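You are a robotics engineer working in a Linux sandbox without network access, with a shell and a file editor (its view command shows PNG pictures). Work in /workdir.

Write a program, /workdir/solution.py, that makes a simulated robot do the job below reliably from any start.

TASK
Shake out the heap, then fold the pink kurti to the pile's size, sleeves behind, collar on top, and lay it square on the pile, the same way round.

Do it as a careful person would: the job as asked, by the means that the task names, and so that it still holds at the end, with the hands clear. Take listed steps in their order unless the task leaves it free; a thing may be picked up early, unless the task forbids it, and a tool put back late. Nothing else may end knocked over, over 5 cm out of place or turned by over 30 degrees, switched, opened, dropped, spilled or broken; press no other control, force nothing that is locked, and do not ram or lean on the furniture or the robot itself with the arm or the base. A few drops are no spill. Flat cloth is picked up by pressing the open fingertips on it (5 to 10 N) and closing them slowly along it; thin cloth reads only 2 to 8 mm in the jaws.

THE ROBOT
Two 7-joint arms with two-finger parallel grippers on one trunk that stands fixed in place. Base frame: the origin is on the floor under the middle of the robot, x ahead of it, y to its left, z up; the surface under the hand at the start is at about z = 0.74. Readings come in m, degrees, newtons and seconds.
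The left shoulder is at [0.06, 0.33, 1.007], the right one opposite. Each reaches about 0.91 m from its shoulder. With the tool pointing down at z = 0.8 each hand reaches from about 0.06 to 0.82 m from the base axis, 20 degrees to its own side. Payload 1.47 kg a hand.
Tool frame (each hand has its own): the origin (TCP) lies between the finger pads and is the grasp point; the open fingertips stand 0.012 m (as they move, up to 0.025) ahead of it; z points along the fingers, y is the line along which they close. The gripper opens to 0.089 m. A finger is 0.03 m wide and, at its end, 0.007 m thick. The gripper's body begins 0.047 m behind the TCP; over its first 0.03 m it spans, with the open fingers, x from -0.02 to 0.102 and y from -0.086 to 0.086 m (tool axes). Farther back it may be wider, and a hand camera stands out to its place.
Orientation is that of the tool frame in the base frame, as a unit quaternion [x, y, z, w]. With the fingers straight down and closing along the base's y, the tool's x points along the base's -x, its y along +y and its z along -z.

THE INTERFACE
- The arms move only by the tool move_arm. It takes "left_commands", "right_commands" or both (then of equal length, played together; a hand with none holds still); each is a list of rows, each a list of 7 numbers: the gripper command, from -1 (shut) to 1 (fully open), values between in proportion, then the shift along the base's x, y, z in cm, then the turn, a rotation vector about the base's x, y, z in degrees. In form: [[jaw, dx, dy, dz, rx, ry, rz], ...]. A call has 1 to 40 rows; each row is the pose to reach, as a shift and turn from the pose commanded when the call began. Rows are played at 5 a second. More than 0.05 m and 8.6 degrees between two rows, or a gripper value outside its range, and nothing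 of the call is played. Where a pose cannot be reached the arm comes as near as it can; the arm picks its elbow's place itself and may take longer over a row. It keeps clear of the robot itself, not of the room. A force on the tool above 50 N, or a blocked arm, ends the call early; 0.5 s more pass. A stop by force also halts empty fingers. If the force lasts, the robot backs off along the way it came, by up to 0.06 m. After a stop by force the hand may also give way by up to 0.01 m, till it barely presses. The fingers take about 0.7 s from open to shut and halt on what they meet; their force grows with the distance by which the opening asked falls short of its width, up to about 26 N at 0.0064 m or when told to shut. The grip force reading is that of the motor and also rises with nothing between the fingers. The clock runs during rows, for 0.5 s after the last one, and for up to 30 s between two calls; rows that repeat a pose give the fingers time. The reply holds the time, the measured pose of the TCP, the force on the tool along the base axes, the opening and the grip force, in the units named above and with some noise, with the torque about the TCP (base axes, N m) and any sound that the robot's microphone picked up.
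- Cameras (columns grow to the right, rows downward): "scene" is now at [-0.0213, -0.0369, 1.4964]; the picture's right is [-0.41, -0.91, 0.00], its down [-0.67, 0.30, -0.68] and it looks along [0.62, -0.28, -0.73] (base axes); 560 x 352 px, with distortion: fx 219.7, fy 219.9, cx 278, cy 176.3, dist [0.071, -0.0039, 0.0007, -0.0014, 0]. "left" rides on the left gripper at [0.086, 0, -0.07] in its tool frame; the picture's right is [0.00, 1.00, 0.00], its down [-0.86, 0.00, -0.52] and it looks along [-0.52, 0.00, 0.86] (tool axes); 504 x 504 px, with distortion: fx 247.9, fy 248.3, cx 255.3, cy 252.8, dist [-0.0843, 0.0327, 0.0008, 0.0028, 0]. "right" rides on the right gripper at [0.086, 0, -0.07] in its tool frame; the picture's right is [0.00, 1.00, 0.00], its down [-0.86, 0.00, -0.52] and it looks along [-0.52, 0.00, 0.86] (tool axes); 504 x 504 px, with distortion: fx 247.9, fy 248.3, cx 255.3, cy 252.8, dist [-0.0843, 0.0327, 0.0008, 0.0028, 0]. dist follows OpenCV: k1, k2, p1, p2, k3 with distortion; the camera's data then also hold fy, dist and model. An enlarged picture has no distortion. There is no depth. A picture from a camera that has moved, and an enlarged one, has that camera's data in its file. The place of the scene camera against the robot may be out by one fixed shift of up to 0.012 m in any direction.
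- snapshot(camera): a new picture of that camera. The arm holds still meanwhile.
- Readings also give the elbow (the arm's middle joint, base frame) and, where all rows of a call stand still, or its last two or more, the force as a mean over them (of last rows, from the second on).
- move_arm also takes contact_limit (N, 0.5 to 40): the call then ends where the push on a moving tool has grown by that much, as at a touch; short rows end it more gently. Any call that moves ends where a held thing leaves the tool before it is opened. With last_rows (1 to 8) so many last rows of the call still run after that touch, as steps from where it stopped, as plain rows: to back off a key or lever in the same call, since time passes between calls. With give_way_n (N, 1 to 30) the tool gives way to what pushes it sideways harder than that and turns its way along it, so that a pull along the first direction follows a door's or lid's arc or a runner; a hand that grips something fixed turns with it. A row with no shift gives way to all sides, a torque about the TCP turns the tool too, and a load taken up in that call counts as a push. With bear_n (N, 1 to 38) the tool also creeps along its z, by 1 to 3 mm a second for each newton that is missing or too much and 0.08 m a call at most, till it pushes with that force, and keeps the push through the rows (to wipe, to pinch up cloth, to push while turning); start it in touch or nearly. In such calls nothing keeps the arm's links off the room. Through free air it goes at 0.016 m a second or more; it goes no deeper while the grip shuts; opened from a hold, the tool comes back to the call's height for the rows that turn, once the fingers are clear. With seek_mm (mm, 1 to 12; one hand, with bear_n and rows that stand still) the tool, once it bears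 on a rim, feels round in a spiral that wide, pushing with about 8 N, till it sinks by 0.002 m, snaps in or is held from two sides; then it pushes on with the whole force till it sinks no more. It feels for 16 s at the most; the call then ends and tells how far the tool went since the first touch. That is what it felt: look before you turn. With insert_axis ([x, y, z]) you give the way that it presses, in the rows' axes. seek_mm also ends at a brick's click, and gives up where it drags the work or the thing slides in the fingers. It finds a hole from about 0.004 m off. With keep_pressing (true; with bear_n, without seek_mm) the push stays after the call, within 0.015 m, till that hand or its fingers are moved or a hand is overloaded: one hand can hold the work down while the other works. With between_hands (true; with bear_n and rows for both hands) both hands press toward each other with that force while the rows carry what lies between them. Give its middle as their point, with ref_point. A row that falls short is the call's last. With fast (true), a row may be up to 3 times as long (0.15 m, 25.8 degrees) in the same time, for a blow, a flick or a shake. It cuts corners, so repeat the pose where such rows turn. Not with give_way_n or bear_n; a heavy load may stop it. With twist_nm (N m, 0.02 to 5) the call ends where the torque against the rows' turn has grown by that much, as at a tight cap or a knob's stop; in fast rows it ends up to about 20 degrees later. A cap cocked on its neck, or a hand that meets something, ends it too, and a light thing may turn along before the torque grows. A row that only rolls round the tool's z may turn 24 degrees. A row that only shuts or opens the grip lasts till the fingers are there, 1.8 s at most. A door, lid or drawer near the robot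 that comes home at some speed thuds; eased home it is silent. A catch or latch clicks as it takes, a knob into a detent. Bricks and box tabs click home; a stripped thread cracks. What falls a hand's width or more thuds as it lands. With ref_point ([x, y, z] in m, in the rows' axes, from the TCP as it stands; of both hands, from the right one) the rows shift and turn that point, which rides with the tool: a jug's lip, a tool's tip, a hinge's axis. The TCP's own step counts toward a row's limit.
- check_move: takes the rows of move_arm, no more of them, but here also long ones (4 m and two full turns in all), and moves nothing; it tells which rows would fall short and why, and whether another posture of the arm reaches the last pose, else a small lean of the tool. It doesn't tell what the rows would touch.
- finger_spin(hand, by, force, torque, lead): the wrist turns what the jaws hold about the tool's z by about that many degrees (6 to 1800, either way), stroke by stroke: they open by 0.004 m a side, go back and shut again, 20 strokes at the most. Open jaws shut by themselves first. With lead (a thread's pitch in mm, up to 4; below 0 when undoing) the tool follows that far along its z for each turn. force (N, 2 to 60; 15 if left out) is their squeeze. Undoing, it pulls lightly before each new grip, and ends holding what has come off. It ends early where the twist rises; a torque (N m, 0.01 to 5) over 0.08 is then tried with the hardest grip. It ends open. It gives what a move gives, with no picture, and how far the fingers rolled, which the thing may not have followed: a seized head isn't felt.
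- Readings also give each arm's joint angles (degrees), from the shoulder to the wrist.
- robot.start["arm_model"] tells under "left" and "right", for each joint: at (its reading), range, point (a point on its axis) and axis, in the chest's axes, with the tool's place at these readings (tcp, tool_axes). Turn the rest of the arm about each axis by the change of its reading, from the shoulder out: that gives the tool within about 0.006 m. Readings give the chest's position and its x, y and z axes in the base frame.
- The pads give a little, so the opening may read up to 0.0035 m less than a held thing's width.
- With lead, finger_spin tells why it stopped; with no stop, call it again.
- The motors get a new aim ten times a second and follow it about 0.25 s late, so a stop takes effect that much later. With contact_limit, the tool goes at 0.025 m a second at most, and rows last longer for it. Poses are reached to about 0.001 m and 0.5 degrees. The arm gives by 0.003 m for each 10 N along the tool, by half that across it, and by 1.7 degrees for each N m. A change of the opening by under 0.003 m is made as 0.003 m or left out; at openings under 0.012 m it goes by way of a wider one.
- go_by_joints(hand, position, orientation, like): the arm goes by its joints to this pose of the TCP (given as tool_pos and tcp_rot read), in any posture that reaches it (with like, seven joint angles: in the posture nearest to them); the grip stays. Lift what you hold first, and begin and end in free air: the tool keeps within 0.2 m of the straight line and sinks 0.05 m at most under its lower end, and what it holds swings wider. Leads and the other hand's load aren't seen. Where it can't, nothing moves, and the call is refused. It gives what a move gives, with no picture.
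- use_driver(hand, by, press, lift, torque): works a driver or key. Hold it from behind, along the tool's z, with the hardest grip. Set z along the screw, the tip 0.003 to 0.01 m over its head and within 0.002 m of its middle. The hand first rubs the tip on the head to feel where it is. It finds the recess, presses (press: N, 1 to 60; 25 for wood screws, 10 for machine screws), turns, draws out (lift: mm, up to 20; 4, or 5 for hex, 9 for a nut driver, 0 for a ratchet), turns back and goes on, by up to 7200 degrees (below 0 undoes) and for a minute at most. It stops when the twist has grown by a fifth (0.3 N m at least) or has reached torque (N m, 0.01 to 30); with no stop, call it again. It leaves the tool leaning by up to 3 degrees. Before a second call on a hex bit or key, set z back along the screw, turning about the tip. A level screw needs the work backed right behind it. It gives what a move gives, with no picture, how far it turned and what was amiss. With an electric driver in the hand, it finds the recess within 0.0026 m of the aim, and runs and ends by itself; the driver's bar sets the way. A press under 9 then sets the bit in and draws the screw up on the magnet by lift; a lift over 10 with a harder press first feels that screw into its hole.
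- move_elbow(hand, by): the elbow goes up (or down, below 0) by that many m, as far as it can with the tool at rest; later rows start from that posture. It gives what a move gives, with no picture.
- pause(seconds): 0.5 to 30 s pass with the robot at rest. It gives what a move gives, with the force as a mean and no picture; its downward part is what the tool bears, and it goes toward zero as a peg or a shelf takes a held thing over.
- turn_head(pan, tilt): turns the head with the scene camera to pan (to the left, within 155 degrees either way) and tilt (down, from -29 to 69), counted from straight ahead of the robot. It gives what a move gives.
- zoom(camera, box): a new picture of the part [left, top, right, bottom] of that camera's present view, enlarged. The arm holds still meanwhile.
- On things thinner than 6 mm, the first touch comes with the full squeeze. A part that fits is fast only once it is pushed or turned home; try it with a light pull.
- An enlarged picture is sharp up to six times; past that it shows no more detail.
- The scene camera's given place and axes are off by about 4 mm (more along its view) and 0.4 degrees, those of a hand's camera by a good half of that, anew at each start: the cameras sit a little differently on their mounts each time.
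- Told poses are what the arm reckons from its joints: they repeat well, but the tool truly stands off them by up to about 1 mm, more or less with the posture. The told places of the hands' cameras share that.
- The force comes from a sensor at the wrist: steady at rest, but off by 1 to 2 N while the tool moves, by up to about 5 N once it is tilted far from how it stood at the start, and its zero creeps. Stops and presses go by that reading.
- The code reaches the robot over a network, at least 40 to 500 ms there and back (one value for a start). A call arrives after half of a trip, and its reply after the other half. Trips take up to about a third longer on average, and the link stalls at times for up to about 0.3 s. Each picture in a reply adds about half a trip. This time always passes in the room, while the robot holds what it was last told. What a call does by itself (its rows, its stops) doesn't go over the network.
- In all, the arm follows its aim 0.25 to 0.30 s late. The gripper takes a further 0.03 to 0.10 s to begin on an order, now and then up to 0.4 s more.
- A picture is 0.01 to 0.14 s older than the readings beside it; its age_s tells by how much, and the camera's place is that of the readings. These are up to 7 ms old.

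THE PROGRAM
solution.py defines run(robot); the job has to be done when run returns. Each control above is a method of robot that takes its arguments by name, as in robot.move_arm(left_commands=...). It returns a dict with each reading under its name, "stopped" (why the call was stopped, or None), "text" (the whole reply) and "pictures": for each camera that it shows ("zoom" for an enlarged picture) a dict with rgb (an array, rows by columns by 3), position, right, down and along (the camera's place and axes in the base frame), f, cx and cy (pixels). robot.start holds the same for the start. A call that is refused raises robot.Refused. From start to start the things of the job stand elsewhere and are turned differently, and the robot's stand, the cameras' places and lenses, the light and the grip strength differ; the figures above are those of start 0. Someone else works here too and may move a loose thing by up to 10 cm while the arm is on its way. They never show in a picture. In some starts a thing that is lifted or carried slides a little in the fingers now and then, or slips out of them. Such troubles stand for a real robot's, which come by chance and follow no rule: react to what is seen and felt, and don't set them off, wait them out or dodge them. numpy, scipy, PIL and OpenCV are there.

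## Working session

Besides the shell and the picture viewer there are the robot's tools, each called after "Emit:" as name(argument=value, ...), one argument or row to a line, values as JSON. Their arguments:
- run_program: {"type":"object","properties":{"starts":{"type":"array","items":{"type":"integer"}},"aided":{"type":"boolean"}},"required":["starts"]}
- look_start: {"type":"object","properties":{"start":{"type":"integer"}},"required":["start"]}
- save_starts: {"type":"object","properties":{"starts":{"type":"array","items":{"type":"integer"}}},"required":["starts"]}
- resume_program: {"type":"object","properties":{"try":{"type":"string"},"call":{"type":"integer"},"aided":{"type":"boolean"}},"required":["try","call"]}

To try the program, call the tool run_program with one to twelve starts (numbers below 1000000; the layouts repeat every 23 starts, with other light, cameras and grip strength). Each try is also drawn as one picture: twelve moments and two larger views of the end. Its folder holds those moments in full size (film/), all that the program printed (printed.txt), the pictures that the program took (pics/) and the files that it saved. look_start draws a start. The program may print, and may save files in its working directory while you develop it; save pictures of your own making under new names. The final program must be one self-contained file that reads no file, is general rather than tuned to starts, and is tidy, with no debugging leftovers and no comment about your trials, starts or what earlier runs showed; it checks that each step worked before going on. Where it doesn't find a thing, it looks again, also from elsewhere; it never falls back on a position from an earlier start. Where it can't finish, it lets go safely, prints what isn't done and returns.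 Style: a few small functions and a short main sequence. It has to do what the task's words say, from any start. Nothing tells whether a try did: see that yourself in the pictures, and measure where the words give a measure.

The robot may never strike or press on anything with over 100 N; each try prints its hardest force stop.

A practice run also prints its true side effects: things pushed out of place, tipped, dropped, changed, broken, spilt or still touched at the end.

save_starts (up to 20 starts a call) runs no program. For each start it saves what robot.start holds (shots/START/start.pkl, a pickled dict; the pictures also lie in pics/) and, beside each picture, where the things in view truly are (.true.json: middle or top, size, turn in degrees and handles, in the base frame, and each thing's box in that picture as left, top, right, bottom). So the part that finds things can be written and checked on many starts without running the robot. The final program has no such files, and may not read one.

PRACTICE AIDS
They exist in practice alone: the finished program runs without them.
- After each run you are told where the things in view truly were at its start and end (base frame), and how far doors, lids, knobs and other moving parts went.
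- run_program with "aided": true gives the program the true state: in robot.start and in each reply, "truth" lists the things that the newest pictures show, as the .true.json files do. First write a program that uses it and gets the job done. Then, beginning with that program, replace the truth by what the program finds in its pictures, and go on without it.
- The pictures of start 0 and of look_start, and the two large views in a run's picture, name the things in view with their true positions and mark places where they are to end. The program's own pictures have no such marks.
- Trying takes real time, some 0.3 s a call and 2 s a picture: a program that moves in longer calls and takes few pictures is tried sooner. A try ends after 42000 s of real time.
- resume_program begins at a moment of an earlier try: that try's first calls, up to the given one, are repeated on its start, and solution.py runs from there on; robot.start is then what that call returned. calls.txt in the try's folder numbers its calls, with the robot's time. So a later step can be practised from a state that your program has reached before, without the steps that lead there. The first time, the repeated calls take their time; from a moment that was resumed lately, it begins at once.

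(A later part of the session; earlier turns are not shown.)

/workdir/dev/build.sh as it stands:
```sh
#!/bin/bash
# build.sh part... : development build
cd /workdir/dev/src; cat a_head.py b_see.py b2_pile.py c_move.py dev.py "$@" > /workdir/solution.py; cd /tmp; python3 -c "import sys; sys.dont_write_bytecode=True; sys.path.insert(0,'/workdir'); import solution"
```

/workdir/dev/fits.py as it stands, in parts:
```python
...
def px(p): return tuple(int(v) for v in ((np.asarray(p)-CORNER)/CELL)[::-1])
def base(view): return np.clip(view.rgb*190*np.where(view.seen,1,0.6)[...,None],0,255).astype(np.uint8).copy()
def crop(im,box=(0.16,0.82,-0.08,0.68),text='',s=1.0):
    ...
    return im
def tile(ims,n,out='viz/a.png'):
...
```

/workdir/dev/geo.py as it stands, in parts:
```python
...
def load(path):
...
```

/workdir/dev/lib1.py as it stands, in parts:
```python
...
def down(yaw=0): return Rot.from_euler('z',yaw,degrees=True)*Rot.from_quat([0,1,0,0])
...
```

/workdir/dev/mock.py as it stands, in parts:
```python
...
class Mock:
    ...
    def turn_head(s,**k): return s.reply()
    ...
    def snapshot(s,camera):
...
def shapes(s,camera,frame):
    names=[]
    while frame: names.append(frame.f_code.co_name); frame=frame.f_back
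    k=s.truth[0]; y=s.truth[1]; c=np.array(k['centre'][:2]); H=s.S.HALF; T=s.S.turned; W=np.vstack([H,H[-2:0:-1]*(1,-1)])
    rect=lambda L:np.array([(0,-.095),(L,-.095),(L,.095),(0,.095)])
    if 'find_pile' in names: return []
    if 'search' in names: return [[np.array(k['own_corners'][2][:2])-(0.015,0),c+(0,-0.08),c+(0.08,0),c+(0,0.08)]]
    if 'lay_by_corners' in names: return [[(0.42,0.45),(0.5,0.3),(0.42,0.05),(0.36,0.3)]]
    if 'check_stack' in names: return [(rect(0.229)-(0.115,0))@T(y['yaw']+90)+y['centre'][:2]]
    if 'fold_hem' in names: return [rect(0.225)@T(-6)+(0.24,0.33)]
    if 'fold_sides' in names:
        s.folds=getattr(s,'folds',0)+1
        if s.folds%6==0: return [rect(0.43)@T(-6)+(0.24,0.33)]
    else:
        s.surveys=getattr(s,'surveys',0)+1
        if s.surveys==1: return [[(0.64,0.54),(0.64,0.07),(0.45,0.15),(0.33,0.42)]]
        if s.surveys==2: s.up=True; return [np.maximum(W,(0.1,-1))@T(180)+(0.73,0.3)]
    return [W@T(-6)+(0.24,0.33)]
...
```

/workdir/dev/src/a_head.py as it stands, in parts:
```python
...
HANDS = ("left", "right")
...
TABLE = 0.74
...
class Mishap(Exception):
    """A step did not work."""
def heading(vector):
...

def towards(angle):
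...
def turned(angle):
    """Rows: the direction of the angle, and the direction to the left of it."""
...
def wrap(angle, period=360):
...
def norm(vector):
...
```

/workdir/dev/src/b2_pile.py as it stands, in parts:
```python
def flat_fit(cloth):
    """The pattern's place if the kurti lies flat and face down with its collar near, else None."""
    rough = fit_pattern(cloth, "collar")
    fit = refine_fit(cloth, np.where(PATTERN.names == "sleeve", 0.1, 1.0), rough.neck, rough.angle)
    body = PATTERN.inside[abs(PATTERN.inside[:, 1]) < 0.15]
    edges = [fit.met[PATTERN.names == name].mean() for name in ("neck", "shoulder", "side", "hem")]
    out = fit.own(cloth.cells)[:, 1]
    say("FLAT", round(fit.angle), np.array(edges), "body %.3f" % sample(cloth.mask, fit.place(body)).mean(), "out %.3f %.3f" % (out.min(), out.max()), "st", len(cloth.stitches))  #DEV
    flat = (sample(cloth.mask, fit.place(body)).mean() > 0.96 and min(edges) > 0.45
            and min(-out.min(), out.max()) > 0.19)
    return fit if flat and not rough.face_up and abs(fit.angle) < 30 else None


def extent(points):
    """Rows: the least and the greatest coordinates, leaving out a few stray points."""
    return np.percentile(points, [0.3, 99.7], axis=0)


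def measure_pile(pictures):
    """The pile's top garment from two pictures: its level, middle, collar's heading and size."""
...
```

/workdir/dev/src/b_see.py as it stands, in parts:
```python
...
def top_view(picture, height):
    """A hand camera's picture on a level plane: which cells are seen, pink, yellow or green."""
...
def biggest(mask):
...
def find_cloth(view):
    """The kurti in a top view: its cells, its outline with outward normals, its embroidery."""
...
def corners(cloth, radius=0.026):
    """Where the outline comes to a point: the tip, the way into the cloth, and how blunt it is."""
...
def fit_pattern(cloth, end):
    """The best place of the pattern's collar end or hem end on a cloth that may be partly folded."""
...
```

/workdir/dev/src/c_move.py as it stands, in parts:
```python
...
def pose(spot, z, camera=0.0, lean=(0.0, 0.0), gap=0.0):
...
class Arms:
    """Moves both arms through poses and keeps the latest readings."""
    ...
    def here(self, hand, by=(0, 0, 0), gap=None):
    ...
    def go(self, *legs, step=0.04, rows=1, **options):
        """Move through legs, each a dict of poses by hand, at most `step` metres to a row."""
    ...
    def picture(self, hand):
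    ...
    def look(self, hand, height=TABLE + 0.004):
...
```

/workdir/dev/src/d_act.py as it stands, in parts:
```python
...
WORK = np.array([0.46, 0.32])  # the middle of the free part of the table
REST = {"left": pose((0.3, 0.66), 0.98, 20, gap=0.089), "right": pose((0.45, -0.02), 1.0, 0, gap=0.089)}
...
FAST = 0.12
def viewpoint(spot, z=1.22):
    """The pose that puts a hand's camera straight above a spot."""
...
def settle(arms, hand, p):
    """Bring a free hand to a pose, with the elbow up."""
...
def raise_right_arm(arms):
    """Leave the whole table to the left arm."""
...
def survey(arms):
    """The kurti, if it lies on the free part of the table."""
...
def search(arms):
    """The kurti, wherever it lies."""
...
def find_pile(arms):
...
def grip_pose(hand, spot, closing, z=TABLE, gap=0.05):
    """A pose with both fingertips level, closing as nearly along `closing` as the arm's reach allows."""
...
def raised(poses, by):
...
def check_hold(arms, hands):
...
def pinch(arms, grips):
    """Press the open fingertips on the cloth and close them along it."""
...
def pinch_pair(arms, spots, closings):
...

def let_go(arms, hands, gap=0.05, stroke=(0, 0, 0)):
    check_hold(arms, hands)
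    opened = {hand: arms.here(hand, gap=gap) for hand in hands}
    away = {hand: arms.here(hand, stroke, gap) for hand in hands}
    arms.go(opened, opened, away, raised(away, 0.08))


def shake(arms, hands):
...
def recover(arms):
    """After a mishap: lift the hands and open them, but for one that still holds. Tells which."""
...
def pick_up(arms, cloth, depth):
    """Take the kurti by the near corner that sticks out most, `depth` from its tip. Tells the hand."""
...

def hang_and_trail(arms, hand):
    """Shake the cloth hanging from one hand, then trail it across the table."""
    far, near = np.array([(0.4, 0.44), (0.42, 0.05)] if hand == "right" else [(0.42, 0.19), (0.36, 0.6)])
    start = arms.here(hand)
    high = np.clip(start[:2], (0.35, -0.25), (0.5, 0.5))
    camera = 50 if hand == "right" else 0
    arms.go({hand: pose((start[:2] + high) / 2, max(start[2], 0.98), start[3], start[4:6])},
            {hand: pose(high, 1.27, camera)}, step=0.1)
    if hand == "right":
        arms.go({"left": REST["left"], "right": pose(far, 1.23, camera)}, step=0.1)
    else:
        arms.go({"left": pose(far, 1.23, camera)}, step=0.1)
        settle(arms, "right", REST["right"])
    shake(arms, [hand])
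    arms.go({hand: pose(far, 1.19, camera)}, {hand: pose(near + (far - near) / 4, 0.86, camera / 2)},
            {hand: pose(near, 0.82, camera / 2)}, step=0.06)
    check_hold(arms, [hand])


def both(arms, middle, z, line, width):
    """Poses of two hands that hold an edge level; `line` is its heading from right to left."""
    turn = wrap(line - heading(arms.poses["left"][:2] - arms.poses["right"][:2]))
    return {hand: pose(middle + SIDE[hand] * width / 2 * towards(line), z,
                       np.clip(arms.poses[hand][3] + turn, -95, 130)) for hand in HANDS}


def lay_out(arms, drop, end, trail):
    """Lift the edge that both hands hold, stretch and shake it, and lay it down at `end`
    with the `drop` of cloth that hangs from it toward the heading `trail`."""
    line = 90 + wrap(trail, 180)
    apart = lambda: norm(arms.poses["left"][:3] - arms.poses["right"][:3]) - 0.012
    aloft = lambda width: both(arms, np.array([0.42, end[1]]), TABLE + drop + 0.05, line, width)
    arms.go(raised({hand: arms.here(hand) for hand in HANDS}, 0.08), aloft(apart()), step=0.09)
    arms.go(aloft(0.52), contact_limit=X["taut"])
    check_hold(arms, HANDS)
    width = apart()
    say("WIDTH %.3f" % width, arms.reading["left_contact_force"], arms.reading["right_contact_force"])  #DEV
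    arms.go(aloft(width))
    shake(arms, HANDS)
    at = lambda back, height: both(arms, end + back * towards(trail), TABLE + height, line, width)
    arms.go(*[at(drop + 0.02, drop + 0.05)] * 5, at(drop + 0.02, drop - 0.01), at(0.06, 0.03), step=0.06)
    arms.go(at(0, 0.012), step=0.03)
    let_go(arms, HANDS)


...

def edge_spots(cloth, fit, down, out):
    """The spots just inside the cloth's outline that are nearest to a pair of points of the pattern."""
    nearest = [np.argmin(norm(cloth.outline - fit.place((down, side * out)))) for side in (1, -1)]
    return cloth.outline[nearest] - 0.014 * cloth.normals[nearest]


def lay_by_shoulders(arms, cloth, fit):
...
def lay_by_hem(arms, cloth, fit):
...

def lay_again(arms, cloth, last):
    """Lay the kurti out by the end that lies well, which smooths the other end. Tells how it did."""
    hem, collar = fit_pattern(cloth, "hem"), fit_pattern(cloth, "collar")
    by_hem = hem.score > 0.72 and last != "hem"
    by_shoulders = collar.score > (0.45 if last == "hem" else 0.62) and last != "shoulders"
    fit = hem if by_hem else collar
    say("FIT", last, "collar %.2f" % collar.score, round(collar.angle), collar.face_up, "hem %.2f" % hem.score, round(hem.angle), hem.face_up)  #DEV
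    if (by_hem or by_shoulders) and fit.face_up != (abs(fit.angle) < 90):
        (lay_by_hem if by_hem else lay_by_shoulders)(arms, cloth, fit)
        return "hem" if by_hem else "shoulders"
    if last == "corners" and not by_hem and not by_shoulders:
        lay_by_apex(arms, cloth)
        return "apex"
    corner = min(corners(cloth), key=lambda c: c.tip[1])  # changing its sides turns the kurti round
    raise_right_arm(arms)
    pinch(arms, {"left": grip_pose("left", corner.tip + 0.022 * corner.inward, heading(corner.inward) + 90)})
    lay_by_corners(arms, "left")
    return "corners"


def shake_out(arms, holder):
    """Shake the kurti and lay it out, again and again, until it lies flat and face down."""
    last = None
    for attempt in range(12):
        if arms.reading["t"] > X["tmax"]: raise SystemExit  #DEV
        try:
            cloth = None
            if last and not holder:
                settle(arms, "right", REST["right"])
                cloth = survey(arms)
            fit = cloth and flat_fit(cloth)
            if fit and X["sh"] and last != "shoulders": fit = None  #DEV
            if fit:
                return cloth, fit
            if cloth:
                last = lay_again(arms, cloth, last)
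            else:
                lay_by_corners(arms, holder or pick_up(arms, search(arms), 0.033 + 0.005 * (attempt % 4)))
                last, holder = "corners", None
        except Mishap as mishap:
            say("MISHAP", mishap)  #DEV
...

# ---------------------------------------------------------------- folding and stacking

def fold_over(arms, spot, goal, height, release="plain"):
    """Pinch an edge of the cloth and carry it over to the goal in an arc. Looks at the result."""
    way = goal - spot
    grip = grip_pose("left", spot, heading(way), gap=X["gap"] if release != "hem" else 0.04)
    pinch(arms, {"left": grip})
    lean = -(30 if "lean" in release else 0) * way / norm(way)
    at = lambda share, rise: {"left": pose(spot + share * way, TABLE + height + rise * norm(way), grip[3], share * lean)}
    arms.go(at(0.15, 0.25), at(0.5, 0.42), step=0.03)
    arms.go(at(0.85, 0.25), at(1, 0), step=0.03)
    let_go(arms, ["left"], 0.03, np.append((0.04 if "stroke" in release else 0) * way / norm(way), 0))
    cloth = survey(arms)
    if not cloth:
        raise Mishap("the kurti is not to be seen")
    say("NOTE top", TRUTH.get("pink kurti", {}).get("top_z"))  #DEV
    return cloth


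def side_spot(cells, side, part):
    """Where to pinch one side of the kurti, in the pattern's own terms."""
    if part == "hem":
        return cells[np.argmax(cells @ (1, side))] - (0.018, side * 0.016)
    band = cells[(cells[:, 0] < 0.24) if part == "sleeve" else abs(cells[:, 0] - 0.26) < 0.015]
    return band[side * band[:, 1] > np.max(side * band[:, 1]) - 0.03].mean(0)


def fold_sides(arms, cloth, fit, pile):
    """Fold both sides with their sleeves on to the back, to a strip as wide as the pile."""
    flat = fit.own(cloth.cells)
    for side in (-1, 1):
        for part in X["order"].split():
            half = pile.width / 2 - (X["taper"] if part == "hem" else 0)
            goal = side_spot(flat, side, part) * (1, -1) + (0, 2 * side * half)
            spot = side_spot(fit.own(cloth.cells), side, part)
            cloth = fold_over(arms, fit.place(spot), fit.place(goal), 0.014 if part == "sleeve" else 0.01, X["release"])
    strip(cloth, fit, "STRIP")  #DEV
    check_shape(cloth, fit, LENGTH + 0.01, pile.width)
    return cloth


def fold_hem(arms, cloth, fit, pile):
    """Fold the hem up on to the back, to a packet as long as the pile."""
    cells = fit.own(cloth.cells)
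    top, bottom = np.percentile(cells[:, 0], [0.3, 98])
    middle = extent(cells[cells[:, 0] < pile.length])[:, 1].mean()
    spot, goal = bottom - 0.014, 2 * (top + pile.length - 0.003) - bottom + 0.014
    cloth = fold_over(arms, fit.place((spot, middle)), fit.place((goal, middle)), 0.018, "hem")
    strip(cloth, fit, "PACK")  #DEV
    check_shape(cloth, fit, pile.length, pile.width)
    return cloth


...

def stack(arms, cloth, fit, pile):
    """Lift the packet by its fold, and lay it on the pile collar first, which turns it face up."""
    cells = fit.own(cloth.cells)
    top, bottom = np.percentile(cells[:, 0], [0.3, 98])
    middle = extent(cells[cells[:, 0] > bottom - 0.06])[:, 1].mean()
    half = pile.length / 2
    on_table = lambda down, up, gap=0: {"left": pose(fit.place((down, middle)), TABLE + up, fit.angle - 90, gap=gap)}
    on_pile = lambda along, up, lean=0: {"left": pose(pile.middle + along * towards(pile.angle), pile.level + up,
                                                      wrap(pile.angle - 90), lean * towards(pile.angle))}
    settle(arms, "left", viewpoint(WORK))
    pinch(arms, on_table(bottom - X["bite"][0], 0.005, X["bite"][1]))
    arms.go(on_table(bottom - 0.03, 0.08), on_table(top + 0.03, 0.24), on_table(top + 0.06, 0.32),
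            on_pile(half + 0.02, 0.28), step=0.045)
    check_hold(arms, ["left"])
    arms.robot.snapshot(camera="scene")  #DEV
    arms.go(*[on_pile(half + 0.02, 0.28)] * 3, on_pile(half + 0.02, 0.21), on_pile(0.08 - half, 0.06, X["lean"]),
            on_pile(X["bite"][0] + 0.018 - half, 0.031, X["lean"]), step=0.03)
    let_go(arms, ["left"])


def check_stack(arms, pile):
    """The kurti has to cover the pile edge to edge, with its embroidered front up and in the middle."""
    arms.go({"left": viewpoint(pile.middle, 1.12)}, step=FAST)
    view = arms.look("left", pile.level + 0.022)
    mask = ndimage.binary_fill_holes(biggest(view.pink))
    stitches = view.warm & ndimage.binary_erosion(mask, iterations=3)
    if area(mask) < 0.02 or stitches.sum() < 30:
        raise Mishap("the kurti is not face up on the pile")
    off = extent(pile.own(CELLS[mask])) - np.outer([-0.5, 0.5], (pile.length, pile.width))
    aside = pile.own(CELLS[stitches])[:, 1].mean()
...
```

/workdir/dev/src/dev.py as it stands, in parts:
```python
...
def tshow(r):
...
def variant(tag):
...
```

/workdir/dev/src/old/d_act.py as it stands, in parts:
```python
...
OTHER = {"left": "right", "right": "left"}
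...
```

View /workdir/viz/a.png

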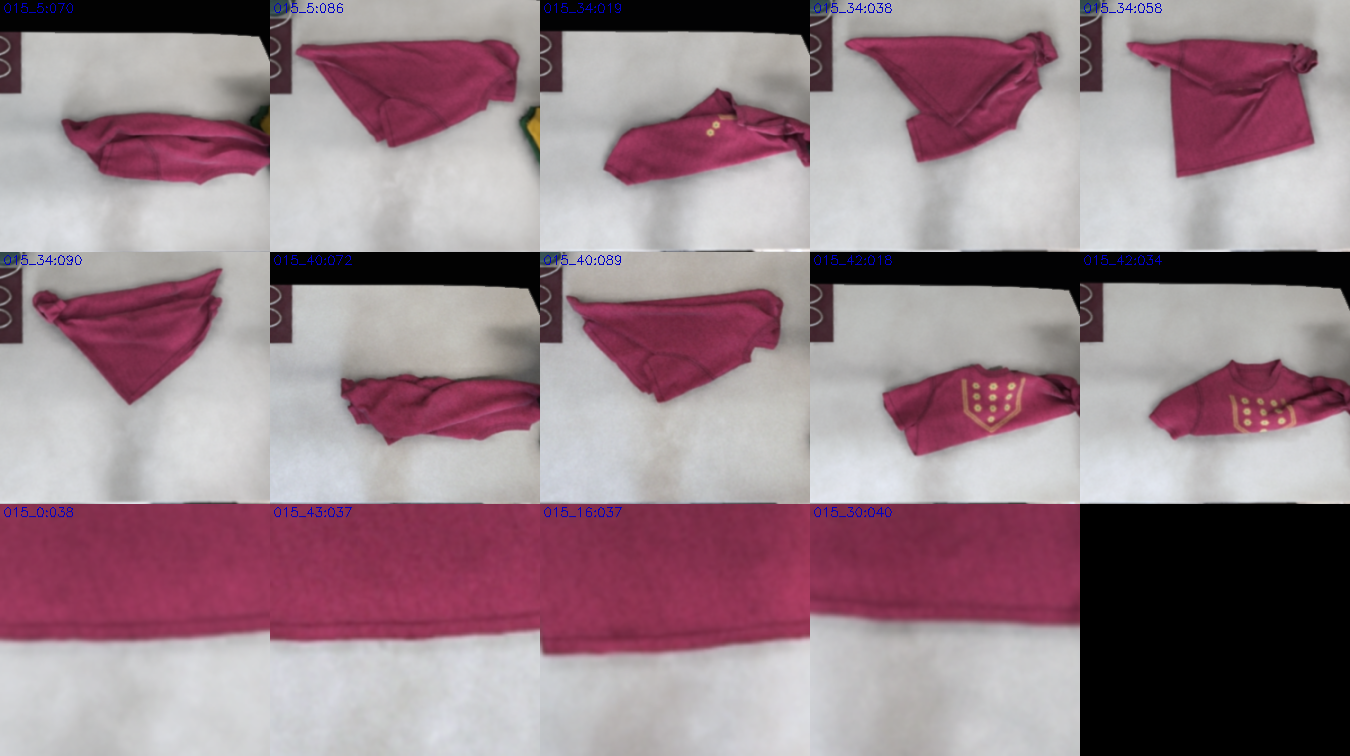

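```bash
cd /workdir/dev/src; python3 - <<'E'
s=open('d_act.py').read()
a=s.index('def hang_and_trail'); b=s.index('def both(')
s=s[:a]+'''def hang_and_trail(arms, hand):
    """Shake the cloth hanging from one hand, then trail it across the table."""
    far, near = np.array([(0.4, 0.44), (0.42, 0.05)] if hand == "right" else [(0.42, 0.19), (0.36, 0.6)])
    start = arms.here(hand)
    high = np.clip(start[:2], (0.35, -0.25), (0.5, 0.5))
    camera = 50 if hand == "right" else 0
    arms.go({hand: pose((start[:2] + high) / 2, max(start[2], 0.98), start[3], start[4:6])},
            {hand: pose(high, 1.27, camera)}, step=0.1)
    if hand == "right":
        arms.go({"left": REST["left"], "right": pose(far, 1.23, camera)}, step=0.1)
    else:
        arms.go({"left": pose(far, 1.23, camera)}, step=0.1)
        settle(arms, "right", REST["right"])
    shake(arms, [hand])
    arms.go({hand: pose(far, 1.19, camera)}, {hand: pose(near + (far - near) / 4, 0.86, camera / 2)},
            {hand: pose(near, 0.82, camera / 2)}, step=0.06)
    check_hold(arms, [hand])


def take_far_corner(arms, hand):
    """Shake the cloth in one hand, and pinch the corner that hung lowest with the other."""
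    hang_and_trail(arms, hand)
    free = OTHER[hand]
    arms.go({free: viewpoint(WORK + (-0.04, 0.1 if free == "left" else -0.2), 1.15)}, step=FAST)
    cloth = find_cloth(arms.look(free))
    if not cloth:
        raise Mishap("the kurti is not to be seen")
    corner = max(corners(cloth), key=lambda c: norm(c.tip - arms.poses[hand][:2]))
    pinch(arms, {free: grip_pose(free, corner.tip + 0.022 * corner.inward, heading(corner.inward) + 90)})


'''+s[b:]
a=s.index('def lay_out('); b=s.index('def edge_spots')
s=s[:a]+'''def lay_out(arms, drop, end, trail, stretch=False):
    """Lift the edge that both hands hold, shake it, and lay it down at `end`
    with the `drop` of cloth that hangs from it toward the heading `trail`."""
    line = 90 + wrap(trail, 180)
    apart = lambda: norm(arms.poses["left"][:3] - arms.poses["right"][:3]) - 0.015
    aloft = lambda width: both(arms, np.array([0.42, end[1]]), TABLE + drop + 0.05, line, width)
    width = apart()
    arms.go(raised({hand: arms.here(hand) for hand in HANDS}, 0.08), aloft(width), step=0.09)
    if stretch:
        arms.go(aloft(0.5), contact_limit=2.5)
        width = apart()
        arms.go(aloft(width))
    say("WIDTH %.3f" % width, arms.reading["left_contact_force"], arms.reading["right_contact_force"])  #DEV
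    check_hold(arms, HANDS)
    shake(arms, HANDS)
    at = lambda back, height: both(arms, end + back * towards(trail), TABLE + height, line, width)
    arms.go(*[at(drop + 0.02, drop + 0.05)] * 5, at(drop + 0.02, drop - 0.01), at(0.06, 0.025), at(0, 0.01), step=X["speed"])
    let_go(arms, HANDS)


def lay_by_corners(arms, hand, any_spot=True):
    """Lay the cloth out by two far corners. From any spot, the hands first change over to a corner."""
    if any_spot:
        take_far_corner(arms, hand)
        let_go(arms, [hand])
        arms.go({hand: REST[hand]}, step=FAST)
        hand = OTHER[hand]
    take_far_corner(arms, hand)
    lay_out(arms, 0.33, np.array([0.31, 0.355]), -6, stretch=True)


def lay_by_apex(arms, cloth):
    """A kurti laid by a sleeve and the opposite hem corner is a triangle whose apex is the other sleeve."""
    tips = corners(cloth)
    apex = max(tips, key=lambda c: c.tip @ towards(-6))
    pair = [apex, max(tips, key=lambda c: norm(c.tip - apex.tip))]
    if norm(pair[0].tip - pair[1].tip) < 0.22:
        raise Mishap("no two corners lie far enough apart")
    pinch_pair(arms, [c.tip + 0.018 * c.inward for c in pair], [heading(c.inward) + 90 for c in pair])
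    lay_out(arms, 0.33, np.array([0.31, 0.355]), -6, stretch=True)


'''+s[b:]
s=s.replace("0.014 * cloth.normals[nearest]","X['inset'] * cloth.normals[nearest]")
a=s.index('def lay_again('); b=s.index('# ---------------------------------------------------------------- folding')
s=s[:a]+'''def lay_again(arms, cloth, last):
    """Lay the kurti out by the end that lies well, which smooths the other end. Tells how it did."""
    hem, collar = fit_pattern(cloth, "hem"), fit_pattern(cloth, "collar")
    say("FIT", last, "collar %.2f" % collar.score, round(collar.angle), collar.face_up, "hem %.2f" % hem.score, round(hem.angle), hem.face_up)  #DEV
    shows = collar.score > (0.5 if last == "hem" else 0.65) and last != "shoulders"
    wrong_way_round = shows and collar.face_up == (abs(collar.angle) < 90)
    if hem.score > 0.68 and last != "hem" and not wrong_way_round:
        lay_by_hem(arms, cloth, hem)
        return "hem"
    if shows and not wrong_way_round:
        lay_by_shoulders(arms, cloth, collar)
        return "shoulders"
    if last == "corners" and not wrong_way_round:
        lay_by_apex(arms, cloth)
        return "apex"
    corner = min(corners(cloth), key=lambda c: c.tip[1])  # from the right, it comes to lie on the left
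    raise_right_arm(arms)
    pinch(arms, {"left": grip_pose("left", corner.tip + 0.022 * corner.inward, heading(corner.inward) + 90)})
    lay_by_corners(arms, "left", any_spot=not wrong_way_round)
    return "corners"


def shake_out(arms, holder, last):
    """Shake the kurti and lay it out, again and again, until it lies flat and face down."""
    for attempt in range(12):
        if arms.reading["t"] > X["tmax"]: raise SystemExit  #DEV
        try:
            cloth = None
            if last and not holder:
                settle(arms, "right", REST["right"])
                cloth = survey(arms)
            fit = cloth and flat_fit(cloth)
            if fit:
                return cloth, fit
            if cloth:
                last = lay_again(arms, cloth, last)
            else:
                holder = holder or pick_up(arms, search(arms), 0.033 + 0.005 * (attempt % 4))
                lay_by_corners(arms, holder, any_spot=bool(last))
                holder, last = None, "corners"
        except Mishap as mishap:
            say("MISHAP", mishap)  #DEV
            print("Shaking out again:", mishap)
            holder, last = recover(arms), last and "mishap"
    raise Mishap("the kurti does not lie flat")


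'''+s[b:]
a=s.index('def fold_over('); b=s.index('def side_spot')
s=s[:a]+'''def fold_over(arms, spot, goal, height):
    """Pinch an edge of the cloth and carry it over to the goal in an arc. Looks at the result."""
    way = goal - spot
    grip = grip_pose("left", spot, heading(way), gap=0.04)
    pinch(arms, {"left": grip})
    at = lambda share, rise: {"left": pose(spot + share * way, TABLE + height + X["arc"] * rise * norm(way), grip[3])}
    arms.go(at(0.15, 0.25), at(0.5, 0.42), step=0.03)
    arms.go(at(0.85, 0.25), at(1, 0), step=0.03)
    let_go(arms, ["left"], 0.03)
    cloth = survey(arms)
    if not cloth:
        raise Mishap("the kurti is not to be seen")
    say("NOTE top", TRUTH.get("pink kurti", {}).get("top_z"))  #DEV
    return cloth


'''+s[b:]
s=s.replace('''def let_go(arms, hands, gap=0.05, stroke=(0, 0, 0)):
    check_hold(arms, hands)
    opened = {hand: arms.here(hand, gap=gap) for hand in hands}
    away = {hand: arms.here(hand, stroke, gap) for hand in hands}
    arms.go(opened, opened, away, raised(away, 0.08))''','''def let_go(arms, hands, gap=0.05):
    check_hold(arms, hands)
    opened = {hand: arms.here(hand, gap=gap) for hand in hands}
    arms.go(opened, opened, raised(opened, 0.08))''')
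s=s.replace('''half = pile.width / 2 - (X["taper"] if part == "hem" else 0)''','''half = pile.width / 2 + X["wider"] - (X["taper"] if part == "hem" else 0)''')
s=s.replace('''0.014 if part == "sleeve" else 0.01, X["release"])''','''0.012 if part == "sleeve" else 0.008)''').replace('0.018, "hem")','0.016)')
a=s.index('def stack('); b=s.index('def check_stack')
s=s[:a]+'''def stack(arms, cloth, fit, pile):
    """Lift the packet by its fold, and lay it on the pile collar first, which turns it face up."""
    cells = fit.own(cloth.cells)
    top, bottom = np.percentile(cells[:, 0], [0.3, 98])
    middle = extent(cells[cells[:, 0] > bottom - 0.06])[:, 1].mean()
    half = (bottom - top) / 2
    on_table = lambda down, up, gap=0: {"left": pose(fit.place((down, middle)), TABLE + up, fit.angle - 90, gap=gap)}
    on_pile = lambda along, up: {"left": pose(pile.middle + along * towards(pile.angle), pile.level + up,
                                              wrap(pile.angle - 90))}
    settle(arms, "left", viewpoint(WORK))
    pinch(arms, on_table(bottom - X["bite"][0], 0.005, X["bite"][1]))
    arms.go(on_table(bottom - 0.03, 0.08), on_table(top + 0.03, 0.24), on_table(top + 0.06, 0.32),
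            on_pile(half + 0.02, 0.28), step=0.045)
    check_hold(arms, ["left"])
    arms.robot.snapshot(camera="scene")  #DEV
    arms.go(*[on_pile(half + 0.02, 0.28)] * 3, on_pile(half + 0.02, 0.21), on_pile(0.09 - half, 0.06),
            on_pile(X["bite"][0] + 0.018 - half, 0.031), step=0.03)
    arms.picture("right")  #DEV
    let_go(arms, ["left"], X["bite"][1])


'''+s[b:]
open('d_act.py','w').write(s)
s=open('b2_pile.py').read()
s=s.replace("min(edges) > 0.45","min(edges) > 0.55").replace("out.max()) > 0.19)","out.max()) > 0.185)")
s=s.replace('''    return np.percentile(points, [0.3, 99.7], axis=0)''','''    return np.percentile(points, [0.03, 99.97], axis=0)''')
open('b2_pile.py','w').write(s)
E
cat > e16.py <<'E'


def run(robot):
    v=variant('e16'); arms=Arms(robot); tshow(robot.start); robot.turn_head(pan=0,tilt=50)
    X.update(u=0.18,inset=[0.014,0.008][v%2],speed=[0.06,0.06,0.1][v%3],order=['hem sleeve','hem sleeve','sleeve hem'][v//4],arc=[1,0.7][v//2%2],
             wider=0.005,taper=[0,0.012][v%2],bite=[(0.014,0.05),(0.01,0.04)][(v+v//4)%2],tol=0.05,tmax=200); say('X',X)
    try:
        cloth,fit=shake_out(arms,None,None)
        raise_right_arm(arms)
        pile=find_pile(arms)
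        settle(arms,'left',viewpoint(WORK))
        cloth=fold_hem(arms,fold_sides(arms,cloth,fit,pile),fit,pile)
        pile=find_pile(arms)
        stack(arms,cloth,fit,pile)
        check_stack(arms,pile)
    except Mishap as e: say('MISHAP end',e)
    except SystemExit: say('MISHAP time')
    except Exception: say('CRASH',traceback.format_exc())
E
cd /workdir; dev/build.sh d_act.py e16.py
sed -i 's/s.folds%6==0/s.folds%4==0/; s/\[(0.64,0.54),(0.64,0.07),(0.45,0.15),(0.33,0.42)\]/[(0.33,0.61),(0.28,0.11),(0.45,0.17),(0.61,0.44)]/; s/s.up=True; return \[np.maximum(W,(0.1,-1))@T(180)+(0.73,0.3)\]/return [np.maximum(W,(0.13,-1))@T(-6)+(0.18,0.37)]/' dev/mock.py
python3 dev/mock.py 0 2 7 2>&1 | grep -v -E '^(FLAT|PILE)' | awk '{k=$1" "$2" "$NF} k!=p{print} {p=k}' | cut -c1-220
python3 - <<'E'
import sys,glob; sys.path.insert(0,'/workdir/dev')
from fits import *
say=lambda *a:print(*a,end=' ')
np.set_printoptions(precision=3,suppress=True)
exec(open('/workdir/dev/src/b2_pile.py').read())
ims=[]
for st in (0,30,47):
    fs=sorted(glob.glob(f'runs/015_start{st}/pics/*_left.png'))
    ps=[geo.load(f[:-4]) for f in fs[5:7]]
    p=measure_pile(ps); print(p.level,p.middle,p.angle,p.length,p.width)
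    for q in ps:
        v=top_view(q,p.level); im=base(v); m=biggest(v.yellow); im[m&~ndimage.binary_erosion(m)]=(255,0,0)
        for c in [(a*0.1145,b*0.0945) for a in(1,-1) for b in (1,-1)]: cv2.circle(im,px(p.middle+np.array(c)@turned(p.angle)),1,(0,0,255),-1)
        ims.append(crop(im,(0.22,0.6,-0.3,0.08),s=1.4))
tile(ims,6)
E
```

```text
FIT corners collar 0.41 139 False hem 0.72 -31 False
FIT hem collar 0.33 1 False hem 0.98 -6 False
NOTE shape [0.432 0.193] fill 0.99
MISHAP end the kurti is not face up on the pile
FIT corners collar 0.41 139 False hem 0.72 -31 False
FIT hem collar 0.33 1 False hem 0.98 -6 False
NOTE shape [0.432 0.193] fill 0.99
MISHAP end the kurti is not face up on the pile
FIT corners collar 0.41 139 False hem 0.72 -31 False
FIT hem collar 0.33 1 False hem 0.98 -6 False
NOTE shape [0.432 0.193] fill 0.99
MISHAP end the kurti is not face up on the pile
variant 0 t 227
WALL [ 0.42 -0.22  1.03] [-0.04 -0.35  1.29] [ 0.29 -0.24  1.24] [ 15. -31.   4. 140.  -4.  55. -33.] pick_up
variant 2 t 221
variant 7 t 224
ENDS 504 925 0.7752018903446882 [ 0.388 -0.075] 10.0 0.21719833550667222 0.18113901678391264
ENDS 498 972 0.769389035026688 [ 0.424 -0.095] 29.0 0.21752374487705756 0.18153200977823064
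ENDS 505 955 0.7692926101829524 [ 0.381 -0.137] 10.0 0.21786471914866862 0.18095103233352902
```

View /workdir/viz/a.png

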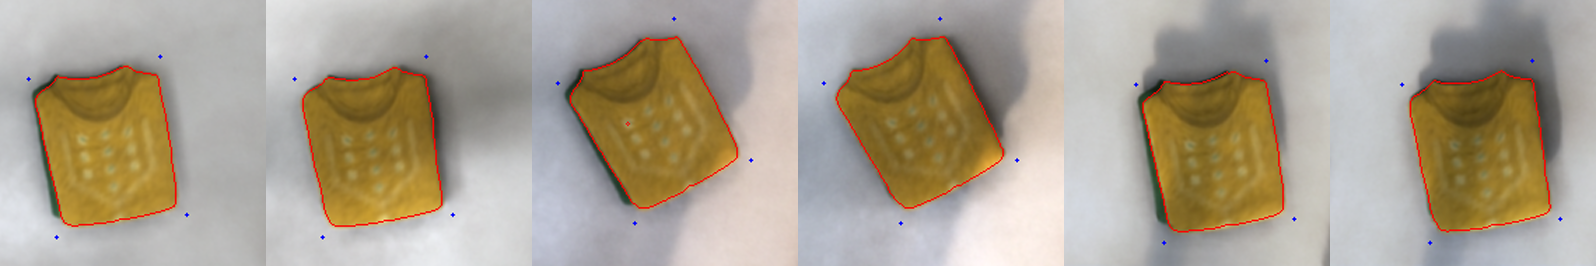

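```bash
cd /workdir; ls dev dev/src; wc -l dev/src/*; cat dev/build.sh; cat dev/src/a_head.py dev/src/dev.py dev/src/e16.py
```

```text
dev:
brief.py
build.sh
elbow.py
fits.py
geo.py
kin.py
lib0.py
lib1.py
lib2.py
mock.py
pinches.py
seq.py
sheet.py
src
wall.py

dev/src:
a_head.py
b2_pile.py
b_see.py
c_move.py
d_act.py
dev.py
e15.py
e16.py
old
     50 dev/src/a_head.py
     41 dev/src/b2_pile.py
    155 dev/src/b_see.py
    124 dev/src/c_move.py
    391 dev/src/d_act.py
     27 dev/src/dev.py
     18 dev/src/e15.py
     18 dev/src/e16.py
      0 dev/src/old
    824 total
#!/bin/bash
# build.sh part... : development build
cd /workdir/dev/src; cat a_head.py b_see.py b2_pile.py c_move.py dev.py "$@" > /workdir/solution.py; cd /tmp; python3 -c "import sys; sys.dont_write_bytecode=True; sys.path.insert(0,'/workdir'); import solution"
"""Shake out the pink kurti, fold it to the size of the pile and lay it on the pile."""
from types import SimpleNamespace

import cv2
import numpy as np
from scipy import ndimage
from scipy.spatial import cKDTree
from scipy.spatial.transform import Rotation

HANDS = ("left", "right")
SIDE = {"left": 1, "right": -1}
OTHER = {"left": "right", "right": "left"}
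SHOULDER = {"left": np.array([0.06, 0.33, 1.007]), "right": np.array([0.06, -0.33, 1.007])}
TABLE = 0.74

# Top views cover the table with square cells: rows run along x, columns along y.
CELL = 0.002
CORNER = np.array([0.14, -0.52])
CELLS = CORNER + CELL * np.stack(np.mgrid[:430, :690], -1)

# Half of the kurti's pattern, as (down from the neck, out from the middle), and its edges' names.
HALF = np.array([(0.012, 0), (0.009, 0.03), (0, 0.053), (0.038, 0.133), (0.104, 0.249),
                 (0.19, 0.2), (0.179, 0.159), (0.424, 0.158), (0.424, 0)])
EDGES = ("neck", "neck", "shoulder", "sleeve", "sleeve", "sleeve", "side", "hem")
LENGTH = HALF[-1, 0]


class Mishap(Exception):
    """A step did not work."""


def heading(vector):
    return np.degrees(np.arctan2(vector[1], vector[0]))


def towards(angle):
    return np.array([np.cos(np.radians(angle)), np.sin(np.radians(angle))])


def turned(angle):
    """Rows: the direction of the angle, and the direction to the left of it."""
    return np.array([towards(angle), towards(angle + 90)])


def wrap(angle, period=360):
    return (angle + period / 2) % period - period / 2


def norm(vector):
    return np.linalg.norm(vector, axis=-1)


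import os, time, sys, traceback
LOG=open('log.txt','w',buffering=1); T0=time.time(); TRUTH={}; X={}
np.set_printoptions(precision=3,suppress=True,linewidth=200,legacy='1.25')
def say(*a): print(*a,file=LOG)
def note(A,options={}):
    r=A.reading; f=sys._getframe(); names=[]
    while f and f.f_code.co_name!='run':
        if f.f_code.co_name not in('note','play','go'): names.append(f.f_code.co_name)
        f=f.f_back
    n=max([len(v) for k,v in options.items() if k.endswith('commands')]+[0])
    say(f"[{'<'.join(names)}] t={r['t']} real={time.time()-T0:.0f} rows={n} {'bear' if 'bear_n' in options else ''} stop={r['stopped']}")
    for h in HANDS:
        if h+'_commands' in options or not options:
            say('   ',h[0],A.poses[h],'err',(1000*(r[h+'_tool_pos']-tool_centre(A.poses[h]))).round().astype(int),'F',r[h+'_contact_force'],'w',r[h+'_opening'],r[h+'_grip_force'],'q',[round(a) for a in r[h+'_joint angles']],'el',np.round(r[h+'_elbow'],2))
    for l in r['text'].split('\n'):
        if not l.startswith(('t:','left_','right_','chest','head','left joints','right joints')): say('   !!',l)
def tshow(r):
    for t in r.get('truth',[]):
        TRUTH[t['name']]=t
        if t['name']=='pink kurti': say('   truth',{a:t.get(a) for a in ('own_corners','neck','lies_open','top_z','centre')})
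def variant(tag):
    os.makedirs('/tmp/var',exist_ok=True)
    for i in range(1000):
        try: os.mkdir(f'/tmp/var/{tag}_{i}'); say('variant',i,os.getcwd()); return i
        except FileExistsError: pass


def run(robot):
    v=variant('e16'); arms=Arms(robot); tshow(robot.start); robot.turn_head(pan=0,tilt=50)
    X.update(u=0.18,inset=[0.014,0.008][v%2],speed=[0.06,0.06,0.1][v%3],order=['hem sleeve','hem sleeve','sleeve hem'][v//4],arc=[1,0.7][v//2%2],
             wider=0.005,taper=[0,0.012][v%2],bite=[(0.014,0.05),(0.01,0.04)][(v+v//4)%2],tol=0.05,tmax=200); say('X',X)
    try:
        cloth,fit=shake_out(arms,None,None)
        raise_right_arm(arms)
        pile=find_pile(arms)
        settle(arms,'left',viewpoint(WORK))
        cloth=fold_hem(arms,fold_sides(arms,cloth,fit,pile),fit,pile)
        pile=find_pile(arms)
        stack(arms,cloth,fit,pile)
        check_stack(arms,pile)
    except Mishap as e: say('MISHAP end',e)
    except SystemExit: say('MISHAP time')
    except Exception: say('CRASH',traceback.format_exc())wc: dev/src/old: Is a directory
```

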